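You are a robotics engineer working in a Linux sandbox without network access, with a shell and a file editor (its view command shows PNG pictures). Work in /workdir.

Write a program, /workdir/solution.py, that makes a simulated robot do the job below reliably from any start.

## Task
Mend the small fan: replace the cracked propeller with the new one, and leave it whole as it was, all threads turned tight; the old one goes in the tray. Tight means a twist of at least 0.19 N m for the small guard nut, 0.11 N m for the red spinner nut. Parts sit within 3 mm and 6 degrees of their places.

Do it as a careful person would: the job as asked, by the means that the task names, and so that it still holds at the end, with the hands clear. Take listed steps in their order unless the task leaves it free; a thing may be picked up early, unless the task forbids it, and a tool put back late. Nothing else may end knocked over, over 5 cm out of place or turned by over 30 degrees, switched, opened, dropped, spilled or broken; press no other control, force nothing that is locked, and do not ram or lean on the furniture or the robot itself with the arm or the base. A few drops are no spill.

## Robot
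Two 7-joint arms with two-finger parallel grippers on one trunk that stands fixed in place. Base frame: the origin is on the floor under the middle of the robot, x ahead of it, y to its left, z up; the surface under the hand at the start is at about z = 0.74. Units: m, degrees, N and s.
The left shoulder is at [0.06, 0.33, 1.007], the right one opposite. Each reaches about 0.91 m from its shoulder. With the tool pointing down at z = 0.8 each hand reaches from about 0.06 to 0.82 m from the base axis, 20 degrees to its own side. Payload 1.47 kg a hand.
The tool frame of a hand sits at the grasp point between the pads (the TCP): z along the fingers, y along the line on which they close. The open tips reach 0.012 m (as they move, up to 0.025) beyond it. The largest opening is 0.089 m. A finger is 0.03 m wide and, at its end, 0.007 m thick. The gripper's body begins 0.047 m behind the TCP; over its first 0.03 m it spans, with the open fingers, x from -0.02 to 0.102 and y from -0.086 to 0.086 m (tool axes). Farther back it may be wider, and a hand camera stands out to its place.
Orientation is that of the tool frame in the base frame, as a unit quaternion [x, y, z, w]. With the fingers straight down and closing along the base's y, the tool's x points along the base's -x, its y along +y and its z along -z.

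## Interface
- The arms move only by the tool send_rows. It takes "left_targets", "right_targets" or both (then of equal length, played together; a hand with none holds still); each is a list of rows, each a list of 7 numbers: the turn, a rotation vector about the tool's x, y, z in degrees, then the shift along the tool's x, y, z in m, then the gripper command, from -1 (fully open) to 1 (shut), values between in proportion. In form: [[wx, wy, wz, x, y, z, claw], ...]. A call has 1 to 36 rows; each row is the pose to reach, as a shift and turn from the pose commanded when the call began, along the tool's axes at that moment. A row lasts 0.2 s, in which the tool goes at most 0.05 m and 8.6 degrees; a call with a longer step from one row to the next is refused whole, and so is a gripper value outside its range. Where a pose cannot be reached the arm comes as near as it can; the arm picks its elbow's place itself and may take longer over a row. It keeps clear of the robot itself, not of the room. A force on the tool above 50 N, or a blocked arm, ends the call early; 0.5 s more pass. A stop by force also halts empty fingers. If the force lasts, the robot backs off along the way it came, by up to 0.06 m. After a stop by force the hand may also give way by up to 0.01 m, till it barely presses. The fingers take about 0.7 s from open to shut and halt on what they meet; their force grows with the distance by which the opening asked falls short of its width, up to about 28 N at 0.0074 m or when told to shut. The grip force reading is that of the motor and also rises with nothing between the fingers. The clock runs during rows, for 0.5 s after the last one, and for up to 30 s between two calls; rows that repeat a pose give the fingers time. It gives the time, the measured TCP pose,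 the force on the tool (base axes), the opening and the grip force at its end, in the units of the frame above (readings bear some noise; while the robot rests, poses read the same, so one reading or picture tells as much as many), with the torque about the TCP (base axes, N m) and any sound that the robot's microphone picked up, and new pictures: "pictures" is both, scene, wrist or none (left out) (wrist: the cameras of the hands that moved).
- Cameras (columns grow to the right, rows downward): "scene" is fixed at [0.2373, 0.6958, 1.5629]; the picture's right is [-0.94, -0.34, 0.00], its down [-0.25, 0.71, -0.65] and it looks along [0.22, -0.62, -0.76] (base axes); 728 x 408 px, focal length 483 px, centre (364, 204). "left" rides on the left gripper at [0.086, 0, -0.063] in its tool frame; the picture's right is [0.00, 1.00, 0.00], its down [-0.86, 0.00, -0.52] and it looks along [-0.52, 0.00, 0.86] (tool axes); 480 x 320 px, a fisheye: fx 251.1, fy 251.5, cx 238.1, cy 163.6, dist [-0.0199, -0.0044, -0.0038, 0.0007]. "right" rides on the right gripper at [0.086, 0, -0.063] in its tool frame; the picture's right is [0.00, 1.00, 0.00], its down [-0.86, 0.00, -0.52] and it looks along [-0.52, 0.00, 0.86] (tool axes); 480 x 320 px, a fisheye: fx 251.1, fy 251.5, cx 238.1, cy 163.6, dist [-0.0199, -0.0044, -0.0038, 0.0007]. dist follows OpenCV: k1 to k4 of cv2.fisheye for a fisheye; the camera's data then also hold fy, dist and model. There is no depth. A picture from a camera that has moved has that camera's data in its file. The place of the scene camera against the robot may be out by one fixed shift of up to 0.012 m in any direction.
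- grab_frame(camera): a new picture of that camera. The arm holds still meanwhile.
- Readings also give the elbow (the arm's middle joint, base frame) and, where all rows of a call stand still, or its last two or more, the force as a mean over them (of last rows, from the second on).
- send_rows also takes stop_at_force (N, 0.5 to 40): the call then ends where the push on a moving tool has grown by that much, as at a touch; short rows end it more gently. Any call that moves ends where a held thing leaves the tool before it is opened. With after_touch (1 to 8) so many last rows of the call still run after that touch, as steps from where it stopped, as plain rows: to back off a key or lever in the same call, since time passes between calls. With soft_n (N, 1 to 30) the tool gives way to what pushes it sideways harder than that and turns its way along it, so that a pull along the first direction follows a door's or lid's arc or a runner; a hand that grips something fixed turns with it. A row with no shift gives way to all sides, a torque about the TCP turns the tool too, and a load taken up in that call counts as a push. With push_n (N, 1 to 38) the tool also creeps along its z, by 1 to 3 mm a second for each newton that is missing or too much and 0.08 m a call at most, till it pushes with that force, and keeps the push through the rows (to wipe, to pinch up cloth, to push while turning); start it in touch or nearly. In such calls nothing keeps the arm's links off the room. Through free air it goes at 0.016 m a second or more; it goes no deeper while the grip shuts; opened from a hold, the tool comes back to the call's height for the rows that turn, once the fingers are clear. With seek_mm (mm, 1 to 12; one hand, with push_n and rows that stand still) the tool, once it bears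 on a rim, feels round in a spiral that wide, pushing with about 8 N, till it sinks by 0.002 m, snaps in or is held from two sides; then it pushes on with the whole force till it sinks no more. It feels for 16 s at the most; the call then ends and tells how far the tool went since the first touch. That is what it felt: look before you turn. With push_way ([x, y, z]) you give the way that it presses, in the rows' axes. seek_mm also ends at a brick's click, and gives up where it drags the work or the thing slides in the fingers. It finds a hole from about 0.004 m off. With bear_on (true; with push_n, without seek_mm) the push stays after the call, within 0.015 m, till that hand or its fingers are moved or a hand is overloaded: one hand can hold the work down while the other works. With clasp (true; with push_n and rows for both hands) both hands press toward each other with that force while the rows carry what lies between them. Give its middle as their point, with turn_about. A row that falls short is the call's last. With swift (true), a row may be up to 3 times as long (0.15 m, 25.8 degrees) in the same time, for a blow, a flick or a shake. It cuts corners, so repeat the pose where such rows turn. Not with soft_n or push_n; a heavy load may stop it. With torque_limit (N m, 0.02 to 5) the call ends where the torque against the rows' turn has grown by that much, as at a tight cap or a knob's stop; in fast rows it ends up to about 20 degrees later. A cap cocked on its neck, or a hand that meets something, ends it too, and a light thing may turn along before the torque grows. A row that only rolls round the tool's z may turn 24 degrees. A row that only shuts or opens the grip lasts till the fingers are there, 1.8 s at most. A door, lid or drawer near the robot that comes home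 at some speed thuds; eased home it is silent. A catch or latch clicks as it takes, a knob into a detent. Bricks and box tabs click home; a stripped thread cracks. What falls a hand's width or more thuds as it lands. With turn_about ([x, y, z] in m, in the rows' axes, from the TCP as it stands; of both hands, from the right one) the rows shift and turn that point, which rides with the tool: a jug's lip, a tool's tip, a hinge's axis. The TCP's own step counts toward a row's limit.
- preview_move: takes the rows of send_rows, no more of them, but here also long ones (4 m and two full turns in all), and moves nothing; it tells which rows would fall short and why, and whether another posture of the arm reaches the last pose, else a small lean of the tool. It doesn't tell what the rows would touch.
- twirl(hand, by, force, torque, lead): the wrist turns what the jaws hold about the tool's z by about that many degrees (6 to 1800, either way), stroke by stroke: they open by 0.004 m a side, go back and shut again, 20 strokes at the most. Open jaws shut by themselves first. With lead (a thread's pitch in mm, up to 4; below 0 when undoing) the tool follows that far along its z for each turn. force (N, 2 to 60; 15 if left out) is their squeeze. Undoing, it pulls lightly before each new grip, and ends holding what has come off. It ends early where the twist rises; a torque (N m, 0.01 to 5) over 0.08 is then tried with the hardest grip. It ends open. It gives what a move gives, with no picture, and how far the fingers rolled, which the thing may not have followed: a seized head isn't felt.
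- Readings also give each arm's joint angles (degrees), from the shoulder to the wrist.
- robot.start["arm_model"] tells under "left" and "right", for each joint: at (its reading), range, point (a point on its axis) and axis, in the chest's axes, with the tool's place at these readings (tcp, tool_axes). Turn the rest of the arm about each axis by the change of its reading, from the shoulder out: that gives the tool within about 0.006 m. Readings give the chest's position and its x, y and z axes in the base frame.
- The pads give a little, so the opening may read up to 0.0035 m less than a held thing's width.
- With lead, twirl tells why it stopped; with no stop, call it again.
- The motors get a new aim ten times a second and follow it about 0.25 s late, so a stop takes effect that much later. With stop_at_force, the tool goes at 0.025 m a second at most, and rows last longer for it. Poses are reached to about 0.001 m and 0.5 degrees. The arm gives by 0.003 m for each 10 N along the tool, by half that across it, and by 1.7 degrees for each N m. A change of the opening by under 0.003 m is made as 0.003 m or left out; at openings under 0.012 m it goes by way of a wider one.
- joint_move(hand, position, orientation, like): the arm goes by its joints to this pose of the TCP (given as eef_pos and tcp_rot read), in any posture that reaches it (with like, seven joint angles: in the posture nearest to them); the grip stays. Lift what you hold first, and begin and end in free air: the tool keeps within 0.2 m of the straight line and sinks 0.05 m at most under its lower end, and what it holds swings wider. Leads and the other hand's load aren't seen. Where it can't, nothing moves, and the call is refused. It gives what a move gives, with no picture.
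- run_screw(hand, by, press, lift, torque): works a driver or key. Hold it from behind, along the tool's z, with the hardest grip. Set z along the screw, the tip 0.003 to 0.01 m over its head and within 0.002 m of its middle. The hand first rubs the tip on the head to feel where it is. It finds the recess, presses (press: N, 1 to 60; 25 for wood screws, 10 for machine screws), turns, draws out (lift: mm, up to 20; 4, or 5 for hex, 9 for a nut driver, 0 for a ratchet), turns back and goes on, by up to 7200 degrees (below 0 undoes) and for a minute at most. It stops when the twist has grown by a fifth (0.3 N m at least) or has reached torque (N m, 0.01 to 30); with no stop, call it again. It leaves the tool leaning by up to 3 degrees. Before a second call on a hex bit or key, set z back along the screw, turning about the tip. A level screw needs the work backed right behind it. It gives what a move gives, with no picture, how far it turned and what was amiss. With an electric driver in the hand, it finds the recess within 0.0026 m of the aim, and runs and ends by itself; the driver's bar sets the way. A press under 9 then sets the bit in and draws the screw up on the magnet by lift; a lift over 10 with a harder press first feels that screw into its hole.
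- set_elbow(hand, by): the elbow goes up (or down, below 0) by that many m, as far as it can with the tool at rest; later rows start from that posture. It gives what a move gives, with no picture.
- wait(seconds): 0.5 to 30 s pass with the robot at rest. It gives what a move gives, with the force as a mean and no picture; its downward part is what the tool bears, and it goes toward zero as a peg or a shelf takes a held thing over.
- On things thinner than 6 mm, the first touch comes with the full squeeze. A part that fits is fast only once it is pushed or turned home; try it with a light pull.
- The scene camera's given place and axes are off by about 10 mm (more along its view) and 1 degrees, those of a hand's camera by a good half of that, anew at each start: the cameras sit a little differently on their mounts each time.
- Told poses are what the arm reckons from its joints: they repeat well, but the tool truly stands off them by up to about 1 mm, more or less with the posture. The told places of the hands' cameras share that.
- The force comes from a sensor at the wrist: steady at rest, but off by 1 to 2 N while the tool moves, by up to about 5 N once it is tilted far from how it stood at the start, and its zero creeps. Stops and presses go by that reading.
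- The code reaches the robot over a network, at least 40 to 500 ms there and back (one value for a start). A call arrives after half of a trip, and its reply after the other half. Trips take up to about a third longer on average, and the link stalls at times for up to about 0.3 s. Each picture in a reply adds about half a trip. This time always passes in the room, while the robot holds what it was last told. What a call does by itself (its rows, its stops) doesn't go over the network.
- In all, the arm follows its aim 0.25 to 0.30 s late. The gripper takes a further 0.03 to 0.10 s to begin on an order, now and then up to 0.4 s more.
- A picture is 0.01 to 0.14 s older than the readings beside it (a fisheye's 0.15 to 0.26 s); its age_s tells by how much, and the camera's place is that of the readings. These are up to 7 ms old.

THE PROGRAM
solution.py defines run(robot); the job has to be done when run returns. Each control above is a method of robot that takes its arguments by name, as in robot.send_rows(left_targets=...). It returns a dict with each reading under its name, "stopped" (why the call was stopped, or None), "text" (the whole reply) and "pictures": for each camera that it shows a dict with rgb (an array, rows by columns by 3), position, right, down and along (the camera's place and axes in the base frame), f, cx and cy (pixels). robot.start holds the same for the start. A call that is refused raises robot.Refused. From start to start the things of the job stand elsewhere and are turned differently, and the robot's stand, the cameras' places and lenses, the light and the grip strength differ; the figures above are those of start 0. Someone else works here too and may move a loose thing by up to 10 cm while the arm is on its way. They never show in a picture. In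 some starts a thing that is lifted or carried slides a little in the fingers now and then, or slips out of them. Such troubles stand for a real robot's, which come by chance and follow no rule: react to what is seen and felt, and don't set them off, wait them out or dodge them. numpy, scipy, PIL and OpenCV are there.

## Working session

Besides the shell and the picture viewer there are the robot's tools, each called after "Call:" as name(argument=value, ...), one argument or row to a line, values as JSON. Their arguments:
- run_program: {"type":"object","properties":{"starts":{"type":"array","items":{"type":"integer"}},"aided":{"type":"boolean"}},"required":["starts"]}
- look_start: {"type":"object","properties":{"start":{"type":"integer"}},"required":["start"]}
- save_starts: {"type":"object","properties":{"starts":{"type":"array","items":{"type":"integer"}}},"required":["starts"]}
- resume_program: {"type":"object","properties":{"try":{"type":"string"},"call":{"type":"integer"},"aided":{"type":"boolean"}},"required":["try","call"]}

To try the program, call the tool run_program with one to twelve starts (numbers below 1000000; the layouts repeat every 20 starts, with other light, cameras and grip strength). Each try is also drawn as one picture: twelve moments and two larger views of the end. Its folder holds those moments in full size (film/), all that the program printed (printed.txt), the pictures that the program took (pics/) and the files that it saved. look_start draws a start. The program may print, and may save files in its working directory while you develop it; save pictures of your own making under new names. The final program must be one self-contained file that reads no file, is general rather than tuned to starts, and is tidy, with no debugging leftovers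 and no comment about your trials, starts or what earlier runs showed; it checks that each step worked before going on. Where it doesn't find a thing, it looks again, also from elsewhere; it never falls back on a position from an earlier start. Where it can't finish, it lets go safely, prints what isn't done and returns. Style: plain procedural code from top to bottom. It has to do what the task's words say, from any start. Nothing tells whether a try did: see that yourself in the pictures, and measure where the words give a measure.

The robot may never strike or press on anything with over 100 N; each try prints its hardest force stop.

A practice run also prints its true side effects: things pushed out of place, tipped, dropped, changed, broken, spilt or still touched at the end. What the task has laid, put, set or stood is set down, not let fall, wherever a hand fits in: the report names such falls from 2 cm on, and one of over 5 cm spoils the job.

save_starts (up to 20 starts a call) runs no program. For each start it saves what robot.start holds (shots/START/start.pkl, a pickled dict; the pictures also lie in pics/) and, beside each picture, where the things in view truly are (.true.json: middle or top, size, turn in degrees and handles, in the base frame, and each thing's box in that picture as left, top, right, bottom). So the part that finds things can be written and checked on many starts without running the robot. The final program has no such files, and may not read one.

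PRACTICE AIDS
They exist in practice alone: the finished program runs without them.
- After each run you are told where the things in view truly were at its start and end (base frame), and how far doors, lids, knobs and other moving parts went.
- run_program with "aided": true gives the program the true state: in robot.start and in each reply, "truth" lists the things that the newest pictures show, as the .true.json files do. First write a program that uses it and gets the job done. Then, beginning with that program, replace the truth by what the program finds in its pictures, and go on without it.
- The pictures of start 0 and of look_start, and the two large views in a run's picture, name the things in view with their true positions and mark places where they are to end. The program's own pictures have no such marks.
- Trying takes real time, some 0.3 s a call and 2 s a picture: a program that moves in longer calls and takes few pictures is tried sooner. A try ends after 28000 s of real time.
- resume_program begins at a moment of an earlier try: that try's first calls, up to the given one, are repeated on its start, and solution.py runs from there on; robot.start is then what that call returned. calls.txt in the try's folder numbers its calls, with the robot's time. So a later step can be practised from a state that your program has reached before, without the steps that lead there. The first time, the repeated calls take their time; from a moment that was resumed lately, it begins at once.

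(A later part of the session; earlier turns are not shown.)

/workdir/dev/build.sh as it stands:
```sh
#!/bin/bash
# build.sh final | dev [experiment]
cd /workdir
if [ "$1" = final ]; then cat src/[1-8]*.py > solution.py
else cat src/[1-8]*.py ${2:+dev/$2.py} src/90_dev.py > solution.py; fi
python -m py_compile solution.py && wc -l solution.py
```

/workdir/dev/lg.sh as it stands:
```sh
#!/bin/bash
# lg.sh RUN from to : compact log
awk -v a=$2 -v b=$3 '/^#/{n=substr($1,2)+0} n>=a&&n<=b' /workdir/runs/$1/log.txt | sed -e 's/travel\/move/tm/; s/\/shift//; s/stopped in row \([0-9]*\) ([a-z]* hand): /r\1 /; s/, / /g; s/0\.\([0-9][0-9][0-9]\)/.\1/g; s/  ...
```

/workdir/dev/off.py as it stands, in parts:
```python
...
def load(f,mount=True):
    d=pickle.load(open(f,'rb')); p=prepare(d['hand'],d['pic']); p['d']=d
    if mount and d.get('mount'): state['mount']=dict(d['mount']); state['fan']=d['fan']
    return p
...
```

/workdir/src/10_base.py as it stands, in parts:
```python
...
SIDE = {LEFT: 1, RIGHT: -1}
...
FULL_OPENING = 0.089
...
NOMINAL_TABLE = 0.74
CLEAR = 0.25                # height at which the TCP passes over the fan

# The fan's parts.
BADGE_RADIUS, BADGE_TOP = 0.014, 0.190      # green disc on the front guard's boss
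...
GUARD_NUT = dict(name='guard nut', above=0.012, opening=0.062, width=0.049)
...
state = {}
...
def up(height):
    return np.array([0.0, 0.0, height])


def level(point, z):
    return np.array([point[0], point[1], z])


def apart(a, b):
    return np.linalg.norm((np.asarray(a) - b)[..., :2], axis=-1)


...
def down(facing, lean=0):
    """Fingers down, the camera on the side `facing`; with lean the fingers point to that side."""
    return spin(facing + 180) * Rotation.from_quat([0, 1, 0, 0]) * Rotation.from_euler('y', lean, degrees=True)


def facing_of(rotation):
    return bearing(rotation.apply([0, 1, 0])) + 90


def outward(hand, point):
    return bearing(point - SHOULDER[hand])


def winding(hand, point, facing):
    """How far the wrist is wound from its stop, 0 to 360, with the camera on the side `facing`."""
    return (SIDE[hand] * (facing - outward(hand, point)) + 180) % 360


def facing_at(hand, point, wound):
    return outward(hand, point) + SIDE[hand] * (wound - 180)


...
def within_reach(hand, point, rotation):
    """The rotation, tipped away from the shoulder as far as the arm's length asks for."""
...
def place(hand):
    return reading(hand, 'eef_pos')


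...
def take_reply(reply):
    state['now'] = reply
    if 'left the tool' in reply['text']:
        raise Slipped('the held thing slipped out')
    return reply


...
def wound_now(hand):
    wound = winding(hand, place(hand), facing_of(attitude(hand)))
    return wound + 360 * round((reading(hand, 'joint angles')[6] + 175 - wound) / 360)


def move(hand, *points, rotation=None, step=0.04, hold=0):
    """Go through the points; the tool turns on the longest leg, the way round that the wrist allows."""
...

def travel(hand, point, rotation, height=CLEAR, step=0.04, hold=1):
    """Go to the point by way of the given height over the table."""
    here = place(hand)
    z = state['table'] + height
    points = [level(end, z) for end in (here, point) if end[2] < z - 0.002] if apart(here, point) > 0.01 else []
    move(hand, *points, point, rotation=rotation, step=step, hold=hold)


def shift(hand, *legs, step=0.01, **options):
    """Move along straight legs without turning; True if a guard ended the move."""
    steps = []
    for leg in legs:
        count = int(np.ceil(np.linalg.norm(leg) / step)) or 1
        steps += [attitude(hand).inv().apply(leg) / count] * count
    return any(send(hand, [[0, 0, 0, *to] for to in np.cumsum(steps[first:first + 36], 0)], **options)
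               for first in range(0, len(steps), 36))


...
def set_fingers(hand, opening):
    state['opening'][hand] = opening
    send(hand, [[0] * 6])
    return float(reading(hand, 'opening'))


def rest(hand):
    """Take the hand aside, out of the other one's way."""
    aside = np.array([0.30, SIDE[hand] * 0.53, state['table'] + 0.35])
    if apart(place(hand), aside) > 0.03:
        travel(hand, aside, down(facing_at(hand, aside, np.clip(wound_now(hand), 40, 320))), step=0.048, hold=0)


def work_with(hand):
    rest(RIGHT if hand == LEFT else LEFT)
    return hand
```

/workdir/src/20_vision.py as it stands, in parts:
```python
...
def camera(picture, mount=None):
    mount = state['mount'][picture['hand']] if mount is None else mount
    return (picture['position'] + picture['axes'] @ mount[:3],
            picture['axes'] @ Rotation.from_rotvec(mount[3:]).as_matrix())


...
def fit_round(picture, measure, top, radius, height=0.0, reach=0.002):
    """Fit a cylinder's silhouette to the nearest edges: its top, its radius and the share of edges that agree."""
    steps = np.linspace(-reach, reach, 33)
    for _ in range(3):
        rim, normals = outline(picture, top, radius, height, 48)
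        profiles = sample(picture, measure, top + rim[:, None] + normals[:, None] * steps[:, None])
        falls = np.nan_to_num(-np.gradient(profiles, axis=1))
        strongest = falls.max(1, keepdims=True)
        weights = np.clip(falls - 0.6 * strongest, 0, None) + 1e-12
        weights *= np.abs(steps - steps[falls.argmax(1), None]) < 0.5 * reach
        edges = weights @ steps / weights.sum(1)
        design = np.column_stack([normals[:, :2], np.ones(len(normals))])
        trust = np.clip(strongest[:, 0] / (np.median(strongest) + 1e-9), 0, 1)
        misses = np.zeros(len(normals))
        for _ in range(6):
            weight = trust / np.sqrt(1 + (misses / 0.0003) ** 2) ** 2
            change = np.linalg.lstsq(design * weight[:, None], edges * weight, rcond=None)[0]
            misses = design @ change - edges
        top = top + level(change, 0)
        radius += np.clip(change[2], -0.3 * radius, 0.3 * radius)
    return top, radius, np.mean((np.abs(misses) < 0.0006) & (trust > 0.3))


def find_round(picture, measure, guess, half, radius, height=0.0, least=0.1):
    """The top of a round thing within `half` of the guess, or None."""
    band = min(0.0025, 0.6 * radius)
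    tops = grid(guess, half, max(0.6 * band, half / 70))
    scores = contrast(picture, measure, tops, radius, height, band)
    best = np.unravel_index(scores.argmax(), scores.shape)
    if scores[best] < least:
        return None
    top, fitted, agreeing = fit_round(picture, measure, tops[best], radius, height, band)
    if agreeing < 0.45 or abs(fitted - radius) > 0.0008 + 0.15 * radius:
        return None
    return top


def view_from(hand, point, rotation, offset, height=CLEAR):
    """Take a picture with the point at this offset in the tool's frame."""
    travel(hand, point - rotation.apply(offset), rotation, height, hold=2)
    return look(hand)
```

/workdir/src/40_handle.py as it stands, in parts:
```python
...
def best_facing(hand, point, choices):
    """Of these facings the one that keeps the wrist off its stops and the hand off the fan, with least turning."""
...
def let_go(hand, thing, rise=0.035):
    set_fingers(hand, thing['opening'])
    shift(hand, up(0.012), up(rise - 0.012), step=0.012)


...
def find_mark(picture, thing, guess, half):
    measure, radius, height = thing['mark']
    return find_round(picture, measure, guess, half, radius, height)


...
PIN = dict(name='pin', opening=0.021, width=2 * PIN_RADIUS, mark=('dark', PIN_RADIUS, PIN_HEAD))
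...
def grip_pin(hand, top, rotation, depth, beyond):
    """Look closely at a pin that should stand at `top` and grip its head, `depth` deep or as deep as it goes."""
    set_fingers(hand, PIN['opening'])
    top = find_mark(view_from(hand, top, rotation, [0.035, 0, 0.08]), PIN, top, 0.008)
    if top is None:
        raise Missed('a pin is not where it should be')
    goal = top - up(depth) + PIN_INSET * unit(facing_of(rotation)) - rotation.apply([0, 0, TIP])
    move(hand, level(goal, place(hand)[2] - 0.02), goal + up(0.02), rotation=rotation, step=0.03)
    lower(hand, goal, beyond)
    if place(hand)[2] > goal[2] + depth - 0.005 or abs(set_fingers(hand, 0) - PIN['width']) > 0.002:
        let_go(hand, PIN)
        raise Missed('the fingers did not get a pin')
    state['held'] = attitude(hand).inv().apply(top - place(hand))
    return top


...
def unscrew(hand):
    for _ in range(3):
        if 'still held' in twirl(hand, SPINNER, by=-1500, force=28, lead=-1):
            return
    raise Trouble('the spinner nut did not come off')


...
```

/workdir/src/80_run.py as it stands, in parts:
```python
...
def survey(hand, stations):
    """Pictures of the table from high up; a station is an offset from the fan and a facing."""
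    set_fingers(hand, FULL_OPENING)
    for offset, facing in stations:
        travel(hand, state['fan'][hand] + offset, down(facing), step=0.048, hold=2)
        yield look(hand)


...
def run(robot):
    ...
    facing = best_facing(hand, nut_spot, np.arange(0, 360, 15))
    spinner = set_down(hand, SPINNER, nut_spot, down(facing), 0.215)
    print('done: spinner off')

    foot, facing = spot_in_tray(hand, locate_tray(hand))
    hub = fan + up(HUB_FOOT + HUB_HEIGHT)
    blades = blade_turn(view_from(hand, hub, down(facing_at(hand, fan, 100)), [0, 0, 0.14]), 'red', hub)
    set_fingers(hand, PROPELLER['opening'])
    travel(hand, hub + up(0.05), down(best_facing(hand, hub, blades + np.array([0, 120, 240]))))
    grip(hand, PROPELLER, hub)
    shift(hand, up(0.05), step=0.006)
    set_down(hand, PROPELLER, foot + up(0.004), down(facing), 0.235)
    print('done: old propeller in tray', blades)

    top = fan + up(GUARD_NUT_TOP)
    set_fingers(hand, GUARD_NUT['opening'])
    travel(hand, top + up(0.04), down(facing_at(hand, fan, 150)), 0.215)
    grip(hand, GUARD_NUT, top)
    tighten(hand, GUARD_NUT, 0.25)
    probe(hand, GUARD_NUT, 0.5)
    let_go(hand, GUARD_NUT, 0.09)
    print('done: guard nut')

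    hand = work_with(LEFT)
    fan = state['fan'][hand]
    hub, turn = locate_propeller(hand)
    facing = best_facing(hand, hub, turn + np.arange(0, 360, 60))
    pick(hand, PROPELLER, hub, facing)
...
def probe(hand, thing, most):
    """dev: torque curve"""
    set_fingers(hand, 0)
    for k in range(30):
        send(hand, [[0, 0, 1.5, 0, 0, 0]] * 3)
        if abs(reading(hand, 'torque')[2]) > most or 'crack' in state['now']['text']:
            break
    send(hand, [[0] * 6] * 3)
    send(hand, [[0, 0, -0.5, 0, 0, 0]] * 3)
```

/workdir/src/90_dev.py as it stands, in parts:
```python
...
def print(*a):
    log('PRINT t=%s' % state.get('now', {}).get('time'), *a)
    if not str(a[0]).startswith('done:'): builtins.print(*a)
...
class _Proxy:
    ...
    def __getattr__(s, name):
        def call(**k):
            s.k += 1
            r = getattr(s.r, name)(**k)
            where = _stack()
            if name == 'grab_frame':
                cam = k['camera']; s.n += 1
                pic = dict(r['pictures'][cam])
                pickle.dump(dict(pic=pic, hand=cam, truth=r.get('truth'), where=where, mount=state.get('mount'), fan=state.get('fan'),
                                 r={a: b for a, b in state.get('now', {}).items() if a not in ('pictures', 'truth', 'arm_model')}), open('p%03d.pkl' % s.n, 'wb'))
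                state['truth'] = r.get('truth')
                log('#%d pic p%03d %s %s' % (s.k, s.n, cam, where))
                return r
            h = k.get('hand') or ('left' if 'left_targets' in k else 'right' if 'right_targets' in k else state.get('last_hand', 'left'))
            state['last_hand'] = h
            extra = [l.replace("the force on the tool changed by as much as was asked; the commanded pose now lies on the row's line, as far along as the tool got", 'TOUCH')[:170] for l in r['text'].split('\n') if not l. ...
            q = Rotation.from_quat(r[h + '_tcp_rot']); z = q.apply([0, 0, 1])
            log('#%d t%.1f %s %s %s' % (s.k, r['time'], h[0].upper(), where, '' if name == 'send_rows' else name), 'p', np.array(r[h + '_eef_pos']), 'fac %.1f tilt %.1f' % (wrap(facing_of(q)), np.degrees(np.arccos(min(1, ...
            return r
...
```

View /tmp/a.png

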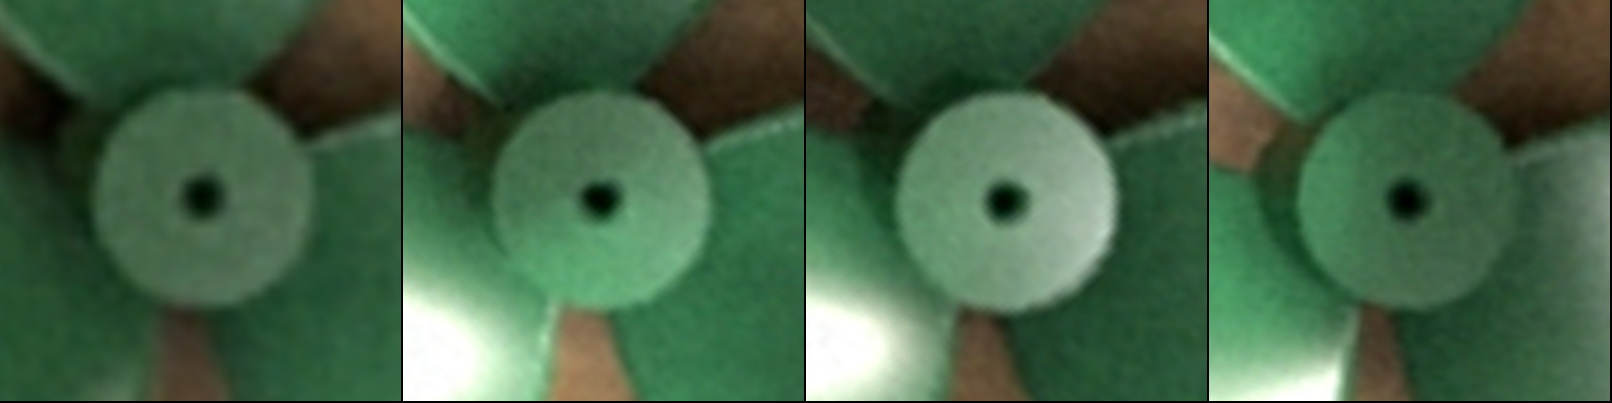

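```bash
cd /workdir && cat > /tmp/a.py <<'E'
import sys,pickle,glob,numpy as np
for run in ('015_start47','015_start21'):
  for f in sorted(glob.glob(f'/workdir/runs/{run}/p*.pkl')):
    d=pickle.load(open(f,'rb')); h=d['hand']; r=d['r']
    if run.endswith('47') or f[-7:-4]>'033': print(f[-8:-4],h[0],d['where'][:22].ljust(22),np.round(r[h+'_eef_pos'],2).tolist(),np.round(r[h+'_joint angles']).astype(int).tolist(),np.round(r[h+'_elbow'],2).tolist())
E
python /tmp/a.py; python - <<'E'
import pickle,pprint
s=pickle.load(open('/workdir/shots/0/start.pkl','rb'))
pprint.pprint(s['arm_model']['right'],width=200,compact=True)
E
```

```text
p001 r find_fan/look          [0.5, -0.12, 1.11] [48, 3, -24, 90, 1, 87, -121] [0.12, -0.3, 1.3]
p002 r calibrate/view_from/lo [0.6, 0.04, 0.98] [46, 40, -19, 60, 12, 82, -126] [0.23, -0.18, 1.2]
p003 r calibrate/view_from/lo [0.63, -0.05, 0.98] [39, 36, -20, 66, 12, 80, -134] [0.24, -0.21, 1.21]
p004 r calibrate/view_from/lo [0.66, -0.02, 0.98] [39, 48, -25, 49, 19, 85, -74] [0.27, -0.19, 1.17]
p005 r calibrate/view_from/lo [0.6, 0.04, 0.98] [54, 43, -36, 59, 24, 84, -11] [0.22, -0.16, 1.19]
p006 r calibrate/view_from/lo [0.52, -0.02, 1.02] [84, 1, -49, 114, 0, 46, 0] [0.1, -0.3, 1.3]
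p007 r calibrate/view_from/lo [0.57, 0.12, 0.98] [60, 51, -42, 49, 32, 87, 55] [0.22, -0.13, 1.16]
p008 r calibrate/view_from/lo [0.53, 0.09, 0.98] [73, 45, -55, 66, 35, 85, 110] [0.17, -0.12, 1.19]
p009 r calibrate/view_from/lo [0.6, 0.04, 0.98] [61, 49, -52, 58, 36, 88, 104] [0.21, -0.14, 1.18]
p010 r survey/look            [0.5, -0.27, 1.08] [54, -8, -43, 105, -6, 81, -158] [0.09, -0.36, 1.3]
p011 r survey/look            [0.65, -0.27, 1.1] [34, 38, -55, 54, 31, 100, -8] [0.25, -0.25, 1.22]
p012 l calibrate/view_from/lo [0.6, 0.03, 0.98] [57, 37, -44, 73, 25, 79, -133] [0.2, 0.18, 1.22]
p013 l calibrate/view_from/lo [0.69, 0.01, 0.98] [42, 53, -37, 44, 30, 83, -132] [0.27, 0.18, 1.15]
p014 l calibrate/view_from/lo [0.54, 0.09, 0.98] [79, 25, -63, 98, 23, 72, -78] [0.13, 0.2, 1.26]
p015 l calibrate/view_from/lo [0.6, 0.03, 0.98] [67, 46, -64, 71, 41, 86, -21] [0.19, 0.14, 1.19]
p016 l calibrate/view_from/lo [0.52, 0.08, 1.02] [124, 27, -105, 119, 36, 52, -24] [0.03, 0.2, 1.27]
p017 l calibrate/view_from/lo [0.52, 0.05, 0.98] [93, 42, -84, 96, 42, 82, 35] [0.1, 0.13, 1.22]
p018 l calibrate/view_from/lo [0.67, -0.03, 0.98] [54, 61, -69, 45, 58, 90, 104] [0.25, 0.14, 1.13]
p019 l calibrate/view_from/lo [0.6, 0.03, 0.98] [70, 55, -78, 70, 53, 92, 95] [0.19, 0.12, 1.17]
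p020 l park_pin/grip_pin/view [0.68, 0.03, 0.96] [66, 52, -64, 72, 44, 68, 6] [0.2, 0.13, 1.17]
p021 l park_pin/insert_pin/vi [0.44, -0.11, 0.83] [85, 33, -44, 108, 47, 46, -76] [0.11, 0.14, 1.23]
p022 l park_pin/look          [0.44, -0.15, 0.84] [84, 38, -42, 100, 46, 49, -70] [0.12, 0.13, 1.21]
p023 r park_pin/grip_pin/view [0.56, 0.11, 0.97] [61, 49, -41, 54, 30, 86, -90] [0.21, -0.13, 1.17]
p024 r park_pin/insert_pin/vi [0.45, -0.22, 0.84] [96, -5, -80, 141, -8, 40, -68] [0.11, -0.34, 1.3]
p025 r park_pin/look          [0.44, -0.18, 0.83] [94, 6, -73, 139, 8, 39, -75] [0.11, -0.28, 1.3]
p026 r park_pin/grip_pin/view [0.56, -0.05, 0.97] [78, 34, -63, 90, 31, 75, 130] [0.15, -0.16, 1.24]
p027 r park_pin/insert_pin/vi [0.45, -0.19, 0.84] [113, -18, -92, 138, -26, 44, 129] [0.14, -0.39, 1.29]
p028 r park_pin/look          [0.45, -0.22, 0.83] [104, -16, -89, 141, -25, 42, 125] [0.13, -0.4, 1.29]
p029 l survey/look            [0.57, 0.45, 1.12] [40, 26, -73, 76, 25, 95, 61] [0.2, 0.28, 1.26]
p030 l survey/look            [0.63, 0.41, 1.14] [16, 34, -46, 50, 24, 104, -19] [0.25, 0.31, 1.23]
p031 l survey/look            [0.57, 0.41, 1.12] [22, 12, -37, 79, 8, 91, -104] [0.17, 0.32, 1.28]
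p032 l pick/view_from/look    [0.6, 0.04, 0.99] [48, 31, -27, 75, 14, 77, -40] [0.21, 0.21, 1.24]
p033 l pick/look              [0.6, 0.03, 0.94] [47, 33, -26, 79, 15, 71, -40] [0.21, 0.2, 1.23]
p034 r pick/view_from/look    [0.59, 0.02, 0.99] [175, -63, -92, 62, -65, 100, 28] [0.32, -0.3, 1.14]
p034 r pick/view_from/look    [0.5, 0.02, 0.97] [67, 20, -33, 94, 12, 68, -8] [0.14, -0.21, 1.27]
p035 r pick/look              [0.51, 0.03, 0.92] [65, 26, -31, 95, 14, 63, -9] [0.16, -0.19, 1.25]
p036 r locate_tray/survey/loo [0.55, -0.27, 1.1] [-50, 8, 62, 90, -8, 86, 13] [0.14, -0.35, 1.29]
p037 r locate_tray/survey/loo [0.5, -0.12, 1.1] [-45, 10, 77, 92, -10, 86, -57] [0.14, -0.34, 1.29]
p038 r view_from/look         [0.5, 0.03, 1.03] [-7, 34, 66, 81, -31, 85, -62] [0.25, -0.3, 1.24]
p039 l locate_propeller/surve [0.53, 0.41, 1.14] [63, 27, -96, 84, 27, 98, -30] [0.17, 0.24, 1.27]
p040 l locate_propeller/view_ [0.56, 0.3, 0.98] [75, 48, -96, 104, 47, 85, 11] [0.17, 0.14, 1.21]
p041 l locate_propeller/surve [0.47, 0.41, 1.12] [102, 20, -126, 102, 16, 90, -115] [0.09, 0.25, 1.29]
p042 l locate_propeller/view_ [0.57, 0.33, 0.98] [71, 44, -94, 104, 44, 82, 10] [0.18, 0.16, 1.22]
p043 l locate_propeller/surve [0.47, 0.45, 1.12] [66, 43, -117, 98, 39, 102, 41] [0.18, 0.18, 1.24]
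p044 l locate_propeller/view_ [0.54, 0.31, 0.98] [76, 55, -102, 108, 53, 90, 46] [0.17, 0.12, 1.18]
{'at': [69.19, -30.95, -27.45, 111.96, -13.77, 95.89, -136.26],
 'axis': [[0.0, 0.0, 1.0], [-0.9348, 0.3553, 0.0], [-0.1827, -0.4807, 0.8576], [-0.6891, 0.6848, 0.237], [0.7187, 0.6877, 0.1026], [-0.6914, 0.7225, 0.0003], [-0.0003, 0.0001, -1.0]],
 'point': [[0.06, -0.33, 0.0], [0.06, -0.33, 0.0], [0.0065, -0.4708, 0.2513], [0.0433, -0.4421, 0.2752], [0.2966, -0.2252, 0.3853], [0.2966, -0.2252, 0.3853], [0.3515, -0.1727, 0.2883]],
 'range': [[-175.0, 175.0], [-116.0, 118.0], [-175.0, 175.0], [-3.0, 181.0], [-175.0, 175.0], [-95.0, 178.0], [-175.0, 175.0]],
 'slides': [False, False, False, False, False, False, False],
 'tcp': [0.3515, -0.1727, 0.1385],
 'tool_axes': [[-1.0, 0.0, 0.0003], [0.0, 1.0, 0.0001], [-0.0003, 0.0001, -1.0]]}
```

```bash
cd /workdir && grep -l "left the tool" runs/*/log.txt runs/*/printed.txt 2>/dev/null; grep -h -B4 -A3 "left the tool" runs/*/log.txt 2>/dev/null | cut -c1-300 | head -30; ls runs | tr '\n' ' '; grep "^#1[3-7]" runs/015_start21/log.txt | grep -i "twirl" | cut -c1-420
```

```text
runs/004_start0/printed.txt
runs/010_start2/printed.txt
runs/010_start7/printed.txt
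002_start0 003_start0 004_start0 005_start0 006_start0 007_start0 008_start0 009_start0 010_start1 010_start2 010_start3 010_start4 010_start5 010_start6 010_start7 010_start8 011_start27 012_start27 013_start27 014_start25 014_start29 014_start30 014_start33 014_start34 014_start35 015_start21 015_start47 #139 t297.7 R unscrew/twirl twirl p [0.504, 0.0306, 0.9186] fac -161.2 tilt 0.7 F [-0.6, -0.3, 0.4] Tz 0.0 w 0.0435 J7 -151 ['fingers rolled: -880.0', 'strokes: 6']
#140 t360.2 R unscrew/twirl twirl p [0.5043, 0.0307, 0.9221] fac -131.4 tilt 0.5 F [-0.7, -0.5, 0.4] Tz 0.0 w 0.0435 J7 -175 ['fingers rolled: -750.0', 'strokes: 5']
#141 t405.8 R unscrew/twirl twirl p [0.5045, 0.0305, 0.9295] fac -131.3 tilt 0.3 F [0.0, -0.5, 0.0] Tz -0.01 w 0.0284 J7 -175 ['fingers rolled: -540.0', 'strokes: 4', 'stopped: it has come off its thread and is still held']
#170 t473.5 R tighten/twirl twirl p [0.504, 0.0306, 0.8592] fac 69.4 tilt 0.4 F [-0.1, 0.0, 0.4] Tz -0.01 w 0.0713 J7 -8 ['fingers rolled: 1.0', 'strokes: 2', 'stopped: the twist at the wrist rose to the torque asked for']
```

```bash
cd /workdir && for r in 004_start0 010_start2 010_start7; do echo == $r; grep -B3 -A1 "left the tool" runs/$r/printed.txt | cut -c1-330 | head -14; done; cat runs/015_start21/printed.txt | head -20
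```

```text
== 004_start0
0 t 30.5 pos [0.3887, -0.1845, 0.9742] ypr [-120.3, 0.5, -0.1] F [0.0, 0.1, -0.3] T [-0.01, 0.01, 0.0] open 0.0147 gf 27.9 J7 -33.1
     32.2 ['heard: thud', 'stopped in row 4 (right hand): the held thing left the tool; the commanded pose is now the measured one']
1 t 32.2 pos [0.2998, -0.1903, 0.9692] ypr [-89.8, -0.3, -0.2] F [0.1, 0.1, -0.1] T [-0.02, 0.02, 0.01] open 0.0 gf 22.5 J7 -53.6
== 010_start2
C [0.555 0.08  0.   ] [{'name': 'new propeller', 'centre': [0.535, 0.351, 0.757], 'size': [0.174, 0.185, 0.034], 'yaw': -134.0, 'tilt': 0, 'foot_top_z': [0.74, 0.774]}]
grip lean 20 t 16.6 pos [0.68, 0.08, 0.8973] ypr [179.8, 20.1, 0.1] F [0.3, -0.2, -0.7] T [-0.02, 0.12, -0.04] open 0.026 gf 27.5 J7 31.6
   pulled black t 19.1 in tool mm [-5.8 -0.3 21.8] relyaw 90 tilt 0 open 0.026 gf 28.1
     21.1 ['stopped in row 3 (right hand): the held thing left the tool; the commanded pose is now the measured one']
   carried black t 21.1 in tool mm [-75.8  11.1 156.9] relyaw 91 tilt 2 open 0.0 gf 22.8
== 010_start7
grip lean 25 t 15.7 pos [0.7291, 0.0304, 0.8967] ypr [179.9, 25.2, -0.4] F [-0.4, 1.1, 0.8] T [0.1, -0.06, 0.09] open 0.026 gf 28.2 J7 20.2
     18.1 ['heard: pop']
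   pulled black t 18.1 in tool mm [-6.6 -0.4 21.6] relyaw 90 tilt 0 open 0.026 gf 27.8
     19.5 ['heard: snap', 'stopped in row 3 (right hand): the held thing left the tool; the commanded pose is now the measured one']
   carried black t 19.5 in tool mm [-71.1   0.4 130.5] relyaw 91 tilt 0 open 0.0 gf 22.7
CRASH Trouble('the new propeller was not found')
```

```bash
cd /workdir && python - <<'E'
import re
p='src/10_base.py'; s=open(p).read()
old=s[s.index("def travel("):s.index("def shift(")]
new='''def reach(hand, point, rotation):
    """Go high over the point by the joints, which also puts the elbow back in its best place."""
    z = state['table'] + HIGH
    if place(hand)[2] < z - 0.01:
        move(hand, level(place(hand), z), step=0.048)
    over = level(point, max(z, point[2]))
    posture = [-SIDE[hand] * outward(hand, over), 20, 0, 90, 0, 80, winding(hand, over, facing_of(rotation)) - 180]
    take_reply(state['robot'].joint_move(hand=hand, position=over.tolist(), like=np.array(posture).tolist(),
                                         orientation=within_reach(hand, over, rotation).as_quat().tolist()))


def travel(hand, point, rotation, height=CLEAR, step=0.04, hold=1):
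    """Go to the point by way of the given height over the table."""
    here, z = place(hand), state['table'] + height
    over = level(point, max(z, point[2])) if apart(here, point) > 0.01 else point
    rise = [level(here, z)] if here[2] < z - 0.002 and apart(here, point) > 0.01 else []
    arrives = over[2] < point[2] + 0.002
    move(hand, *rise, over, rotation=rotation, step=step, hold=hold * arrives)
    if np.linalg.norm(place(hand) - over) > 0.005:
        reach(hand, point, rotation)
        arrives = False
    if not arrives:
        move(hand, point, rotation=rotation, step=step, hold=hold)


'''
s=s.replace(old,new)
s=s.replace("CLEAR = 0.25                # height at which the TCP passes over the fan\n","CLEAR = 0.25                # height at which the TCP passes over the fan\nHIGH = 0.31                 # height at which the arm may change its posture\n")
old=s[s.index("    if apart(place(hand), aside) > 0.03:"):s.index("def work_with")]
s=s.replace(old,"""    if apart(place(hand), aside) > 0.03:
        reach(hand, aside, down(facing_at(hand, aside, np.clip(wound_now(hand), 60, 300))))


""")
open(p,'w').write(s)

p='src/20_vision.py'; s=open(p).read()
s=s.replace("""    if agreeing < 0.45 or abs(fitted - radius) > 0.0008 + 0.15 * radius:""","""    pixel = np.linalg.norm(camera(picture)[0] - top) / picture['f']
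    if agreeing < 0.45 or abs(fitted - radius) > 0.0003 + 0.15 * radius + 1.2 * pixel:""")
open(p,'w').write(s)

p='src/40_handle.py'; s=open(p).read()
s=s.replace("""    set_fingers(hand, thing['opening'])
    top = find_mark(view_from(hand, top, rotation, [0.01""","""    set_fingers(hand, thing['opening'])
    reach(hand, top, rotation)
    top = find_mark(view_from(hand, top, rotation, [0.01""")
s=s.replace("""    set_fingers(hand, PIN['opening'])
    top = find_mark(""","""    set_fingers(hand, PIN['opening'])
    reach(hand, top - rotation.apply([0.035, 0, 0.08]), rotation)
    top = find_mark(""")
s=s.replace("for _ in range(3):\n        if 'still held'","for _ in range(6):\n        if 'still held'").replace("for _ in range(3):\n        if 'rose to","for _ in range(6):\n        if 'rose to")
open(p,'w').write(s)

p='src/80_run.py'; s=open(p).read()
s=s.replace("""    travel(hand, hub + up(0.05), down(best_facing(hand, hub, blades + np.array([0, 120, 240]))))""","""    rotation = down(best_facing(hand, hub, blades + np.array([0, 120, 240])))
    reach(hand, hub, rotation)
    travel(hand, hub + up(0.05), rotation)""")
s=s.replace("""    travel(hand, top + up(0.04), down(facing_at(hand, fan, 150)), 0.215)""","""    reach(hand, top, down(facing_at(hand, fan, 150)))
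    travel(hand, top + up(0.04), down(facing_at(hand, fan, 150)), 0.215)""")
s=s.replace("""    set_fingers(hand, FULL_OPENING)
    for offset, facing in stations:
        travel(hand, state['fan'][hand] + offset, down(facing), step=0.048, hold=2)
""","""    set_fingers(hand, FULL_OPENING)
    for offset, facing in stations:
        reach(hand, state['fan'][hand] + offset, down(facing))
""")
s=s.replace("[[0, 0, 1.5, 0, 0, 0]] * 3","[[0, 0, 0.6, 0, 0, 0]] * 3")
s=s.replace("probe(hand, GUARD_NUT, 0.5)","probe(hand, GUARD_NUT, 0.45)")
open(p,'w').write(s)
p='src/90_dev.py'; s=open(p).read()
s=s.replace("""'J7 %d' % r[h + '_joint angles'][6]""","""'J %d %d %d %d' % tuple(np.array(r[h + '_joint angles'])[[0, 1, 2, 6]])""")
open(p,'w').write(s)
E
dev/build.sh dev
```

```text
1039 solution.py
```

Call:
run_program(
  starts=[47,20,25],
  aided=true,
)

```text
start 47: the program ran to its end; ended at 548 s after 197 calls; force stops 0; side effects: none; picture: runs/016_start47/film.png
truly, at the start (base frame, m): new propeller middle [0.532, 0.327, 0.757], turned -2.0 degrees; small front guard middle [0.615, 0.03, 0.9], turned -90.0 degrees; small rear guard middle [0.615, 0.03, 0.855], turned -90.0 degrees; small guard nut middle [0.605, 0.03, 0.842], turned -90.0 degrees; red spinner nut middle [0.605, 0.03, 0.9], turned -90.0 degrees; black guard pin middle [0.732, 0.03, 0.876], turned -90.0 degrees; black guard pin middle [0.541, 0.14, 0.876], turned -90.0 degrees; black guard pin middle [0.542, -0.08, 0.876], turned -90.0 degrees; cracked propeller middle [0.605, 0.02, 0.874], turned -90.0 degrees; guard scrap top [0.666, -0.316, 0.744], turned -116.0 degrees
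truly, at the end (base frame, m): new propeller middle [0.532, 0.327, 0.757], turned -2.0 degrees; small front guard middle [0.673, 0.537, 0.77], turned -90.0 degrees; small rear guard middle [0.615, 0.03, 0.855], turned -90.0 degrees; small guard nut middle [0.605, 0.03, 0.842], turned -90.0 degrees; red spinner nut middle [0.418, -0.082, 0.749], turned 54.0 degrees; black guard pin middle [0.445, -0.152, 0.757], turned -180.0 degrees; black guard pin middle [0.445, -0.185, 0.757], turned -120.0 degrees; black guard pin middle [0.446, -0.217, 0.757], turned -60.0 degrees; cracked propeller middle [0.666, -0.316, 0.761], turned 154.0 degrees; guard scrap top [0.666, -0.316, 0.744], turned -116.0 degrees; leaflet middle [0.902, 0.113, 0.873], turned -88.0 degrees; rubber cord bush middle [0.535, 0.72, 0.755], turned -90.0 degrees
CRASH Refused('it found no way there; nothing moved')

start 20: the program ran to its end; ended at 1045 s after 381 calls; force stops 0; side effects: none; picture: runs/016_start20/film.png
truly, at the start (base frame, m): new propeller middle [0.4, 0.251, 0.757], turned -138.0 degrees; small front guard middle [0.465, -0.07, 0.9], turned -90.0 degrees; small rear guard middle [0.465, -0.07, 0.855], turned -90.0 degrees; small guard nut middle [0.455, -0.07, 0.842], turned -90.0 degrees; red spinner nut middle [0.455, -0.07, 0.9], turned -90.0 degrees; black guard pin middle [0.582, -0.07, 0.876], turned -90.0 degrees; black guard pin middle [0.391, 0.04, 0.876], turned -90.0 degrees; black guard pin middle [0.392, -0.18, 0.876], turned -90.0 degrees; cracked propeller middle [0.455, -0.08, 0.874], turned -90.0 degrees; guard scrap top [0.458, -0.363, 0.744], turned -109.0 degrees; tray middle [0.458, -0.363, 0.755], turned -109.0 degrees
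truly, at the end (base frame, m): new propeller middle [0.447, -0.064, 0.874], turned 144.0 degrees; small front guard middle [0.465, -0.07, 0.9], turned -90.0 degrees; small rear guard middle [0.465, -0.07, 0.855], turned -90.0 degrees; small guard nut middle [0.455, -0.07, 0.842], turned -90.0 degrees; red spinner nut middle [0.455, -0.07, 0.9], turned -64.0 degrees; black guard pin middle [0.582, -0.07, 0.875], turned 111.0 degrees; black guard pin middle [0.392, 0.04, 0.876], turned 87.0 degrees; black guard pin middle [0.392, -0.18, 0.876], turned -89.0 degrees; cracked propeller middle [0.459, -0.363, 0.761], turned 166.0 degrees; guard scrap top [0.458, -0.363, 0.744], turned -109.0 degrees; tray middle [0.458, -0.363, 0.755], turned -109.0 degrees

start 25: the program ran to its end; ended at 925 s after 339 calls; force stops 0; side effects: none; picture: runs/016_start25/film.png
truly, at the start (base frame, m): new propeller middle [0.587, 0.399, 0.757], turned -84.0 degrees; small front guard middle [0.565, 0.03, 0.9], turned -90.0 degrees; small rear guard middle [0.565, 0.03, 0.855], turned -90.0 degrees; red spinner nut middle [0.555, 0.03, 0.9], turned -90.0 degrees; black guard pin middle [0.682, 0.03, 0.876], turned -90.0 degrees; black guard pin middle [0.491, 0.14, 0.876], turned -90.0 degrees; black guard pin middle [0.492, -0.08, 0.876], turned -90.0 degrees; cracked propeller middle [0.555, 0.02, 0.874], turned -90.0 degrees; guard scrap top [0.6, -0.248, 0.744], turned -93.0 degrees
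truly, at the end (base frame, m): new propeller middle [0.554, 0.021, 0.874], turned -94.0 degrees; small front guard middle [0.565, 0.031, 0.9], turned -90.0 degrees; small rear guard middle [0.565, 0.03, 0.855], turned -90.0 degrees; small guard nut middle [0.555, 0.03, 0.842], turned -90.0 degrees; red spinner nut middle [0.555, 0.03, 0.9], turned -61.0 degrees; black guard pin middle [0.394, -0.152, 0.757], turned -178.0 degrees; black guard pin middle [0.395, -0.186, 0.757], turned -120.0 degrees; black guard pin middle [0.493, -0.08, 0.88], turned -85.0 degrees; cracked propeller middle [0.586, -0.234, 0.761], turned 127.0 degrees; guard scrap top [0.6, -0.248, 0.744], turned -93.0 degrees; tray middle [0.6, -0.248, 0.755], turned -93.0 degrees; leaflet middle [0.885, 0.084, 0.873], turned -89.0 degrees; red fibre washer middle [0.41, 0.78, 0.751], turned -90.0 degrees; yellow cross screwdriver middle [0.619, 0.725, 0.848], turned 83.0 degrees
CRASH Trouble('a pin did not go home')
```

```bash
cd /workdir; for s in 47 20 25; do echo == $s; grep PRINT runs/016_start$s/log.txt | cut -c1-100 | tr '\n' ';'; echo; done; dev/lg.sh 016_start47 188 200 190 | head -16; echo; dev/lg.sh 016_start25 312 340 210 | head -30
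```

```text
== 47
PRINT t=191.7 done: pins out;PRINT t=207.5 done: room 0.16;PRINT t=236.0 done: guard off;PRINT t=465.2 done: spinner off;PRINT t=504.1 done: old propeller in tray 30.9951;PRINT t=545.6 done: guard nut;
== 20
PRINT t=210.2 done: pins out;PRINT t=226.4 done: room 0.1481;PRINT t=254.6 done: guard off;PRINT t=480.7 done: spinner off;PRINT t=519.6 done: old propeller in tray 28.2759;PRINT t=560.7 done: guard nut;PRINT t=594.7 done: slid True;PRINT t=613.9 done: hub short by 0.0001;PRINT t=644.7 done: slid False;PRINT t=835.6 done: spinner proud by 0.0003;PRINT t=847.0 done: guard turn -0.0444;PRINT t=870.6 done: slid False;PRINT t=875.0 done: guard short by 0.0001;PRINT t=885.5 done: guard proud by -0.0;PRINT t=1044.6 done: all;
== 25
PRINT t=194.4 done: pins out;PRINT t=209.5 done: room 0.1251;PRINT t=233.3 done: guard off;PRINT t=458.8 done: spinner off;PRINT t=497.2 done: old propeller in tray 27.8826;PRINT t=537.8 done: guard nut;PRINT t=570.6 done: slid False;PRINT t=583.2 done: hub short by -0.0002;PRINT t=610.3 done: slid False;PRINT t=800.6 done: spinner proud by 0.0005;PRINT t=812.3 done: guard turn -3.081;PRINT t=831.4 done: slid False;PRINT t=835.2 done: guard short by 0.0023;PRINT t=844.5 done: guard proud by -0.0002;
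#188 t535.2 R probe p [.6051 .0295 .861] fac 61.9 tilt 0.6 F [0.0 -0.2 0.0] Tz 0.34 w .0496 J 32 42 1 -28 
#189 t536.6 R probe p [.6051 .0295 .8609] fac 61.2 tilt 0.6 F [0.3 -0.2 -0.2] Tz 0.35 w .0496 J 32 42 1 -27 
#190 t538.0 R probe p [.605 .0295 .8609] fac 60.7 tilt 0.6 F [0.3 -0.1 -0.1] Tz 0.33 w .0496 J 32 41 1 -27 
#191 t539.3 R probe p [.6051 .0295 .8609] fac 60.5 tilt 0.6 F [0.7 -0.3 0.0] Tz 0.68 w .0496 J 32 42 1 -26 
#192 t540.7 R probe p [.6051 .0294 .8609] fac 60.5 tilt 0.8 F [0.9 -0.2 -0.1] Tz 0.63 w .0496 J 32 42 1 -27 
#193 t542.1 R probe p [.6051 .0294 .8609] fac 60.4 tilt 0.9 F [1.1 -0.1 -0.2] Tz 0.55 w .0496 J 31 42 1 -27 
#194 t543.2 R let_go/set_fingers p [.605 .0297 .861] fac 59.8 tilt 0.7 F [0.0 0.1 0.1] Tz 0.0 w .0616 J 32 42 1 -26 
#195 t545.6 R let_go/<genexpr> p [.6042 .0291 .9507] fac 59.8 tilt 0.7 F [-0.2 0.3 -0.7] Tz 0.01 w .0616 J 32 39 2 -26 
PRINT t=545.6 done: guard nut
#196 t547.2 R work_with/rest/reach/move p [.6042 .0296 1.0498] fac 59.9 tilt 2.1 F [0.3 0.5 -0.4] Tz 0.0 w .0616 J 32 40 2 -26 
Traceback (most recent call last):
 File "solution.py" line 1037 in run
  _real_run(_Proxy(robot))
  ~~~~~~~~~^^^^^^^^^^^^^^^
 File "solution.py" line 932 in run
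  hand = work_with(LEFT)

#312 t861.8 R fit_pin/grip_pin/set_fingers p [.3951 -.2209 .7815] fac -90.3 tilt 0.2 F [0.7 -0.5 2.0] Tz 0.0 w .0148 J 17 0 0 108 
#313 t863.3 R fit_pin/<genexpr> p [.3945 -.2202 .8016] fac -90.3 tilt 0.2 F [0.2 -0.2 0.0] Tz -0.01 w .0148 J 17 -3 0 108 
#314 t866.1 R fit_pin/insert_pin/view_from/tm p [.5067 -.0546 .988] fac -120.3 tilt 0.3 F [-0.1 -0.4 -0.2] Tz 0.0 w .0148 J 22 10 9 153 
#315 t867.4 R fit_pin/insert_pin/view_from/tm p [.506 -.0551 .9581] fac -120.9 tilt 0.5 F [0.5 0.0 -0.2] Tz -0.01 w .0148 J 22 11 9 153 
#316 pic p051 right fit_pin/insert_pin/view_from/look
#317 t869.1 R fit_pin/insert_pin/move p [.4907 -.0844 .9256] fac -120.4 tilt 0.0 F [0.1 -0.2 -0.3] Tz 0.0 w .0148 J 21 7 8 151 
#318 t870.7 R fit_pin/insert_pin/feel_into/lower/<genexpr> p [.4901 -.0837 .9172] fac -120.3 tilt 0.2 F [0.2 -0.3 -0.1] Tz 0.01 w .0148 J 21 8 8 151 
#319 t873.6 R fit_pin/insert_pin/feel_into/lower/<genexpr> p [.4908 -.0842 .9101] fac -120.3 tilt 0.2 F [0.1 0.1 0.0] Tz 0.01 w .0148 J 21 8 8 151 ['r11 TOUCH']
#320 t876.8 R fit_pin/insert_pin/feel_into/<genexpr> p [.4901 -.086 .911] fac -120.3 tilt 0.0 F [0.2 -0.4 0.3] Tz 0.01 w .0148 J 21 8 8 151 ['r13 TOUCH']
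#321 t880.0 R fit_pin/insert_pin/feel_into/<genexpr> p [.4897 -.083 .9094] fac -120.3 tilt 0.2 F [-0.2 -0.6 -0.3] Tz 0.0 w .0148 J 21 8 8 151 ['r13 TOUCH']
#322 t885.5 R fit_pin/touch/<genexpr> p [.4913 -.0802 .9027] fac -120.0 tilt 0.6 F [-0.4 2.1 -0.4] Tz 0.01 w .0148 J 21 9 8 151 ['r23 TOUCH']
#323 t887.0 R fit_pin/let_go/set_fingers p [.4909 -.0825 .9027] fac -120.5 tilt 0.3 F [0.2 -0.5 -0.2] Tz 0.01 w .0208 J 21 9 8 151 
#324 t888.3 R fit_pin/let_go/<genexpr> p [.4908 -.0827 .9288] fac -120.7 tilt 0.3 F [0.3 -0.4 -0.3] Tz -0.01 w .0208 J 21 7 8 151 
#325 t889.4 R fit_pin/press_pin/set_fingers p [.4908 -.0827 .9286] fac -120.5 tilt 0.3 F [0.6 -0.6 0.0] Tz -0.02 w 0.0 J 21 7 8 151 
#326 t890.4 R fit_pin/press_pin/move p [.489 -.0838 .9267] fac -120.5 tilt 0.3 F [0.4 -0.4 -0.2] Tz 0.01 w 0.0 J 21 6 8 151 
#327 t896.2 R fit_pin/press_pin/touch/<genexpr> p [.4916 -.0828 .9174] fac -120.7 tilt 0.9 F [-0.8 -1.2 1.7] Tz 0.0 w 0.0 J 21 7 8 151 ['r26 TOUCH']
#328 t897.3 R fit_pin/press_pin/<genexpr> p [.4918 -.0823 .9226] fac -120.7 tilt 0.9 F [0.2 -0.1 -0.3] Tz -0.01 w 0.0 J 21 7 8 151 
#329 t899.8 R fit_pin/press_pin/touch/<genexpr> p [.492 -.0826 .9175] fac -120.7 tilt 0.9 F [-0.1 -0.5 0.3] Tz 0.01 w 0.0 J 21 7 8 151 ['r9 TOUCH']
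#330 t905.0 R fit_pin/press_pin/touch/<genexpr> p [.4962 -.0822 .9173] fac -120.7 tilt 1.8 F [-1.4 -1.2 2.6] Tz 0.01 w 0.0 J 21 7 8 151 ['r21 TOUCH']
#331 t906.1 R fit_pin/press_pin/<genexpr> p [.4972 -.0819 .9218] fac -120.7 tilt 1.9 F [0.5 -0.3 -0.2] Tz -0.02 w 0.0 J 21 7 8 151 
#332 t908.4 R fit_pin/press_pin/touch/<genexpr> p [.4973 -.0816 .9174] fac -120.7 tilt 1.8 F [0.4 -0.7 0.7] Tz 0.0 w 0.0 J 21 7 8 151 ['r8 TOUCH']
#333 t913.3 R fit_pin/press_pin/touch/<genexpr> p [.5008 -.0809 .9156] fac -120.7 tilt 2.8 F [-4.3 -5.3 28.2] Tz 0.05 w 0.0 J 21 8 8 151 
#334 t914.4 R fit_pin/press_pin/<genexpr> p [.5008 -.081 .9158] fac -120.7 tilt 2.6 F [-1.2 -2.1 19.0] Tz 0.04 w 0.0 J 21 8 8 151 
#335 t915.8 R fit_pin/press_pin/touch/<genexpr> p [.5005 -.0817 .9171] fac -120.7 tilt 2.5 F [-1.2 -1.2 2.8] Tz 0.0 w 0.0 J 21 8 8 151 ['r4 TOUCH']
#336 t920.7 R fit_pin/press_pin/touch/<genexpr> p [.5015 -.0813 .9156] fac -120.4 tilt 3.0 F [-15.0 -9.7 33.6] Tz 0.1 w 0.0 J 21 8 8 151 
#337 t921.8 R fit_pin/press_pin/<genexpr> p [.5015 -.0813 .9156] fac -120.4 tilt 2.9 F [-11.0 -7.4 25.8] Tz 0.11 w 0.0 J 21 8 8 151 
#338 t923.4 R fit_pin/press_pin/touch/<genexpr> p [.5011 -.0816 .917] fac -120.4 tilt 2.8 F [-1.4 -1.6 3.5] Tz 0.01 w 0.0 J 21 8 8 151 ['r4 TOUCH']
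#339 t924.6 R fit_pin/press_pin/<genexpr> p [.5006 -.0813 .9402] fac -120.4 tilt 2.9 F [0.3 -0.3 -0.4] Tz 0.01 w 0.0 J 21 6 8 150 
Traceback (most recent call last):
 File "solution.py" line 1037 in run
```

```bash
cd /workdir && grep -E "probe|twirl" runs/016_start20/log.txt | sed -e 's/\/shift//; s/, / /g; s/0\.\([0-9][0-9][0-9]\)/.\1/g; s/tilt.*Tz/Tz/' | cut -c1-220; grep -E "tighten" runs/016_start25/log.txt runs/016_start47/log.txt | sed -e 's/.*log.txt://; s/, / /g; s/0\.\([0-9][0-9][0-9]\)/.\1/g; s/tilt.*Tz/Tz/' | cut -c1-220
```

```text
#152 t347.4 R unscrew/twirl twirl p [.4546 -.0693 .9191] fac -176.0 Tz 0.01 w .0437 J 15 3 18 -149 ['fingers rolled: -871.0' 'strokes: 7']
#153 t423.3 R unscrew/twirl twirl p [.4545 -.0693 .9212] fac -176.2 Tz 0.01 w .0437 J 13 4 20 -149 ['fingers rolled: -900.0' 'strokes: 6']
#154 t468.8 R unscrew/twirl twirl p [.4545 -.0687 .9277] fac -176.2 Tz 0.0 w .0283 J 12 3 21 -148 ['fingers rolled: -540.0' 'strokes: 4' 'stopped: it has come off its thread and is still held']
#187 t545.3 R tighten/twirl twirl p [.4543 -0.07 .8603] fac 63.3 Tz 0.0 w .0725 J 30 8 3 -29 ['fingers rolled: 0.0' 'strokes: 2' 'stopped: the twist at the wrist rose to the torque asked for']
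#188 t547.1 R probe/set_fingers  p [.4542 -.0701 .8602] fac 63.3 Tz 0.0 w .0496 J 30 8 3 -29 
#189 t548.5 R probe  p [.4542 -.0701 .8602] fac 63.2 Tz 0.27 w .0496 J 30 8 3 -29 
#190 t549.9 R probe  p [.4542 -.0701 .8602] fac 62.8 Tz 0.34 w .0496 J 30 8 3 -28 
#191 t551.4 R probe  p [.4542 -.0701 .8602] fac 62.2 Tz 0.35 w .0496 J 30 8 2 -28 
#192 t552.8 R probe  p [.4542 -.0701 .8602] fac 61.6 Tz 0.35 w .0496 J 30 8 2 -27 
#193 t554.2 R probe  p [.4542 -.0701 .8602] fac 61.2 Tz 0.57 w .0496 J 30 8 2 -27 
#194 t555.6 R probe  p [.4542 -.0701 .8602] fac 61.1 Tz 0.67 w .0496 J 30 8 2 -27 
#195 t557.0 R probe  p [.4542 -.0701 .8602] fac 61.2 Tz 0.36 w .0496 J 30 8 2 -27 
#250 t720.8 R tighten/twirl twirl p [.4544 -.0696 .9202] fac -117.6 Tz 0.0 w .0437 J 24 3 9 152 ['fingers rolled: 1080.0' 'strokes: 7']
#251 t782.9 R tighten/twirl twirl p [.455 -.0696 .918] fac -117.5 Tz 0.0 w .0437 J 22 4 10 152 ['fingers rolled: 900.0' 'strokes: 6']
#252 t807.1 R tighten/twirl twirl p [.4552 -.0694 .9179] fac -52.8 Tz -0.01 w .0437 J 20 4 13 87 ['fingers rolled: 133.0' 'strokes: 3' 'stopped: the twist at the wrist rose to the torque asked for']
#253 t808.9 R probe/set_fingers  p [.4552 -.0693 .9179] fac -52.8 Tz 0.0 w .0296 J 20 4 13 87 
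#254 t810.3 R probe  p [.4552 -.0693 .9179] fac -52.9 Tz 0.19 w .0296 J 20 4 13 87 
#255 t811.7 R probe  p [.4552 -.0694 .9179] fac -53.6 Tz 0.16 w .0296 J 20 4 13 88 
#256 t813.1 R probe  p [.4552 -.0694 .9179] fac -53.9 Tz 0.19 w .0296 J 20 4 13 88 
#257 t814.5 R probe  p [.4552 -.0694 .9179] fac -54.6 Tz 0.2 w .0296 J 20 4 13 89 
#258 t815.9 R probe  p [.4552 -.0694 .9179] fac -55.3 Tz 0.19 w .0296 J 20 4 13 89 
#259 t817.4 R probe  p [.4552 -.0694 .9179] fac -56.1 Tz 0.17 w .0296 J 20 4 13 90 
#260 t818.8 R probe  p [.4552 -.0694 .9179] fac -56.3 Tz 0.19 w .0296 J 20 4 13 90 
#261 t820.2 R probe  p [.4552 -.0694 .9179] fac -57.0 Tz 0.19 w .0296 J 20 4 13 91 
#262 t821.6 R probe  p [.4552 -.0694 .9179] fac -57.7 Tz 0.18 w .0296 J 20 4 13 92 
#263 t823.0 R probe  p [.4552 -.0693 .9179] fac -58.0 Tz 0.31 w .0296 J 20 4 13 92 
#264 t824.5 R probe  p [.4552 -.0693 .9179] fac -58.3 Tz 0.2 w .0296 J 20 4 13 92 
#265 t825.9 R probe  p [.4552 -.0693 .9179] fac -58.2 Tz 0.06 w .0296 J 20 4 13 92 
#187 t520.6 R tighten/twirl twirl p [.555 .0306 .8594] fac 65.3 Tz -0.02 w .0724 J 34 33 2 -28 ['fingers rolled: 0.0' 'strokes: 2' 'stopped: the twist at the wrist rose to the torque asked for']
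#249 t686.5 R tighten/twirl twirl p [.5549 .0301 .9203] fac -144.5 Tz -0.01 w .0436 J 52 31 -21 173 ['fingers rolled: 1110.0' 'strokes: 7']
#250 t747.3 R tighten/twirl twirl p [.5547 .0304 .918] fac -134.6 Tz 0.0 w .0436 J 48 30 -15 166 ['fingers rolled: 890.0' 'strokes: 6']
#251 t771.5 R tighten/twirl twirl p [.5551 .0301 .9175] fac -48.8 Tz -0.01 w .0436 J 37 30 -1 85 ['fingers rolled: 127.0' 'strokes: 3' 'stopped: the twist at the wrist rose to the torque asked for']
#183 t527.9 R tighten/twirl twirl p [.6051 .0295 .8608] fac 63.5 Tz 0.0 w .0728 J 31 42 2 -29 ['fingers rolled: 0.0' 'strokes: 2' 'stopped: the twist at the wrist rose to the torque asked for']
```

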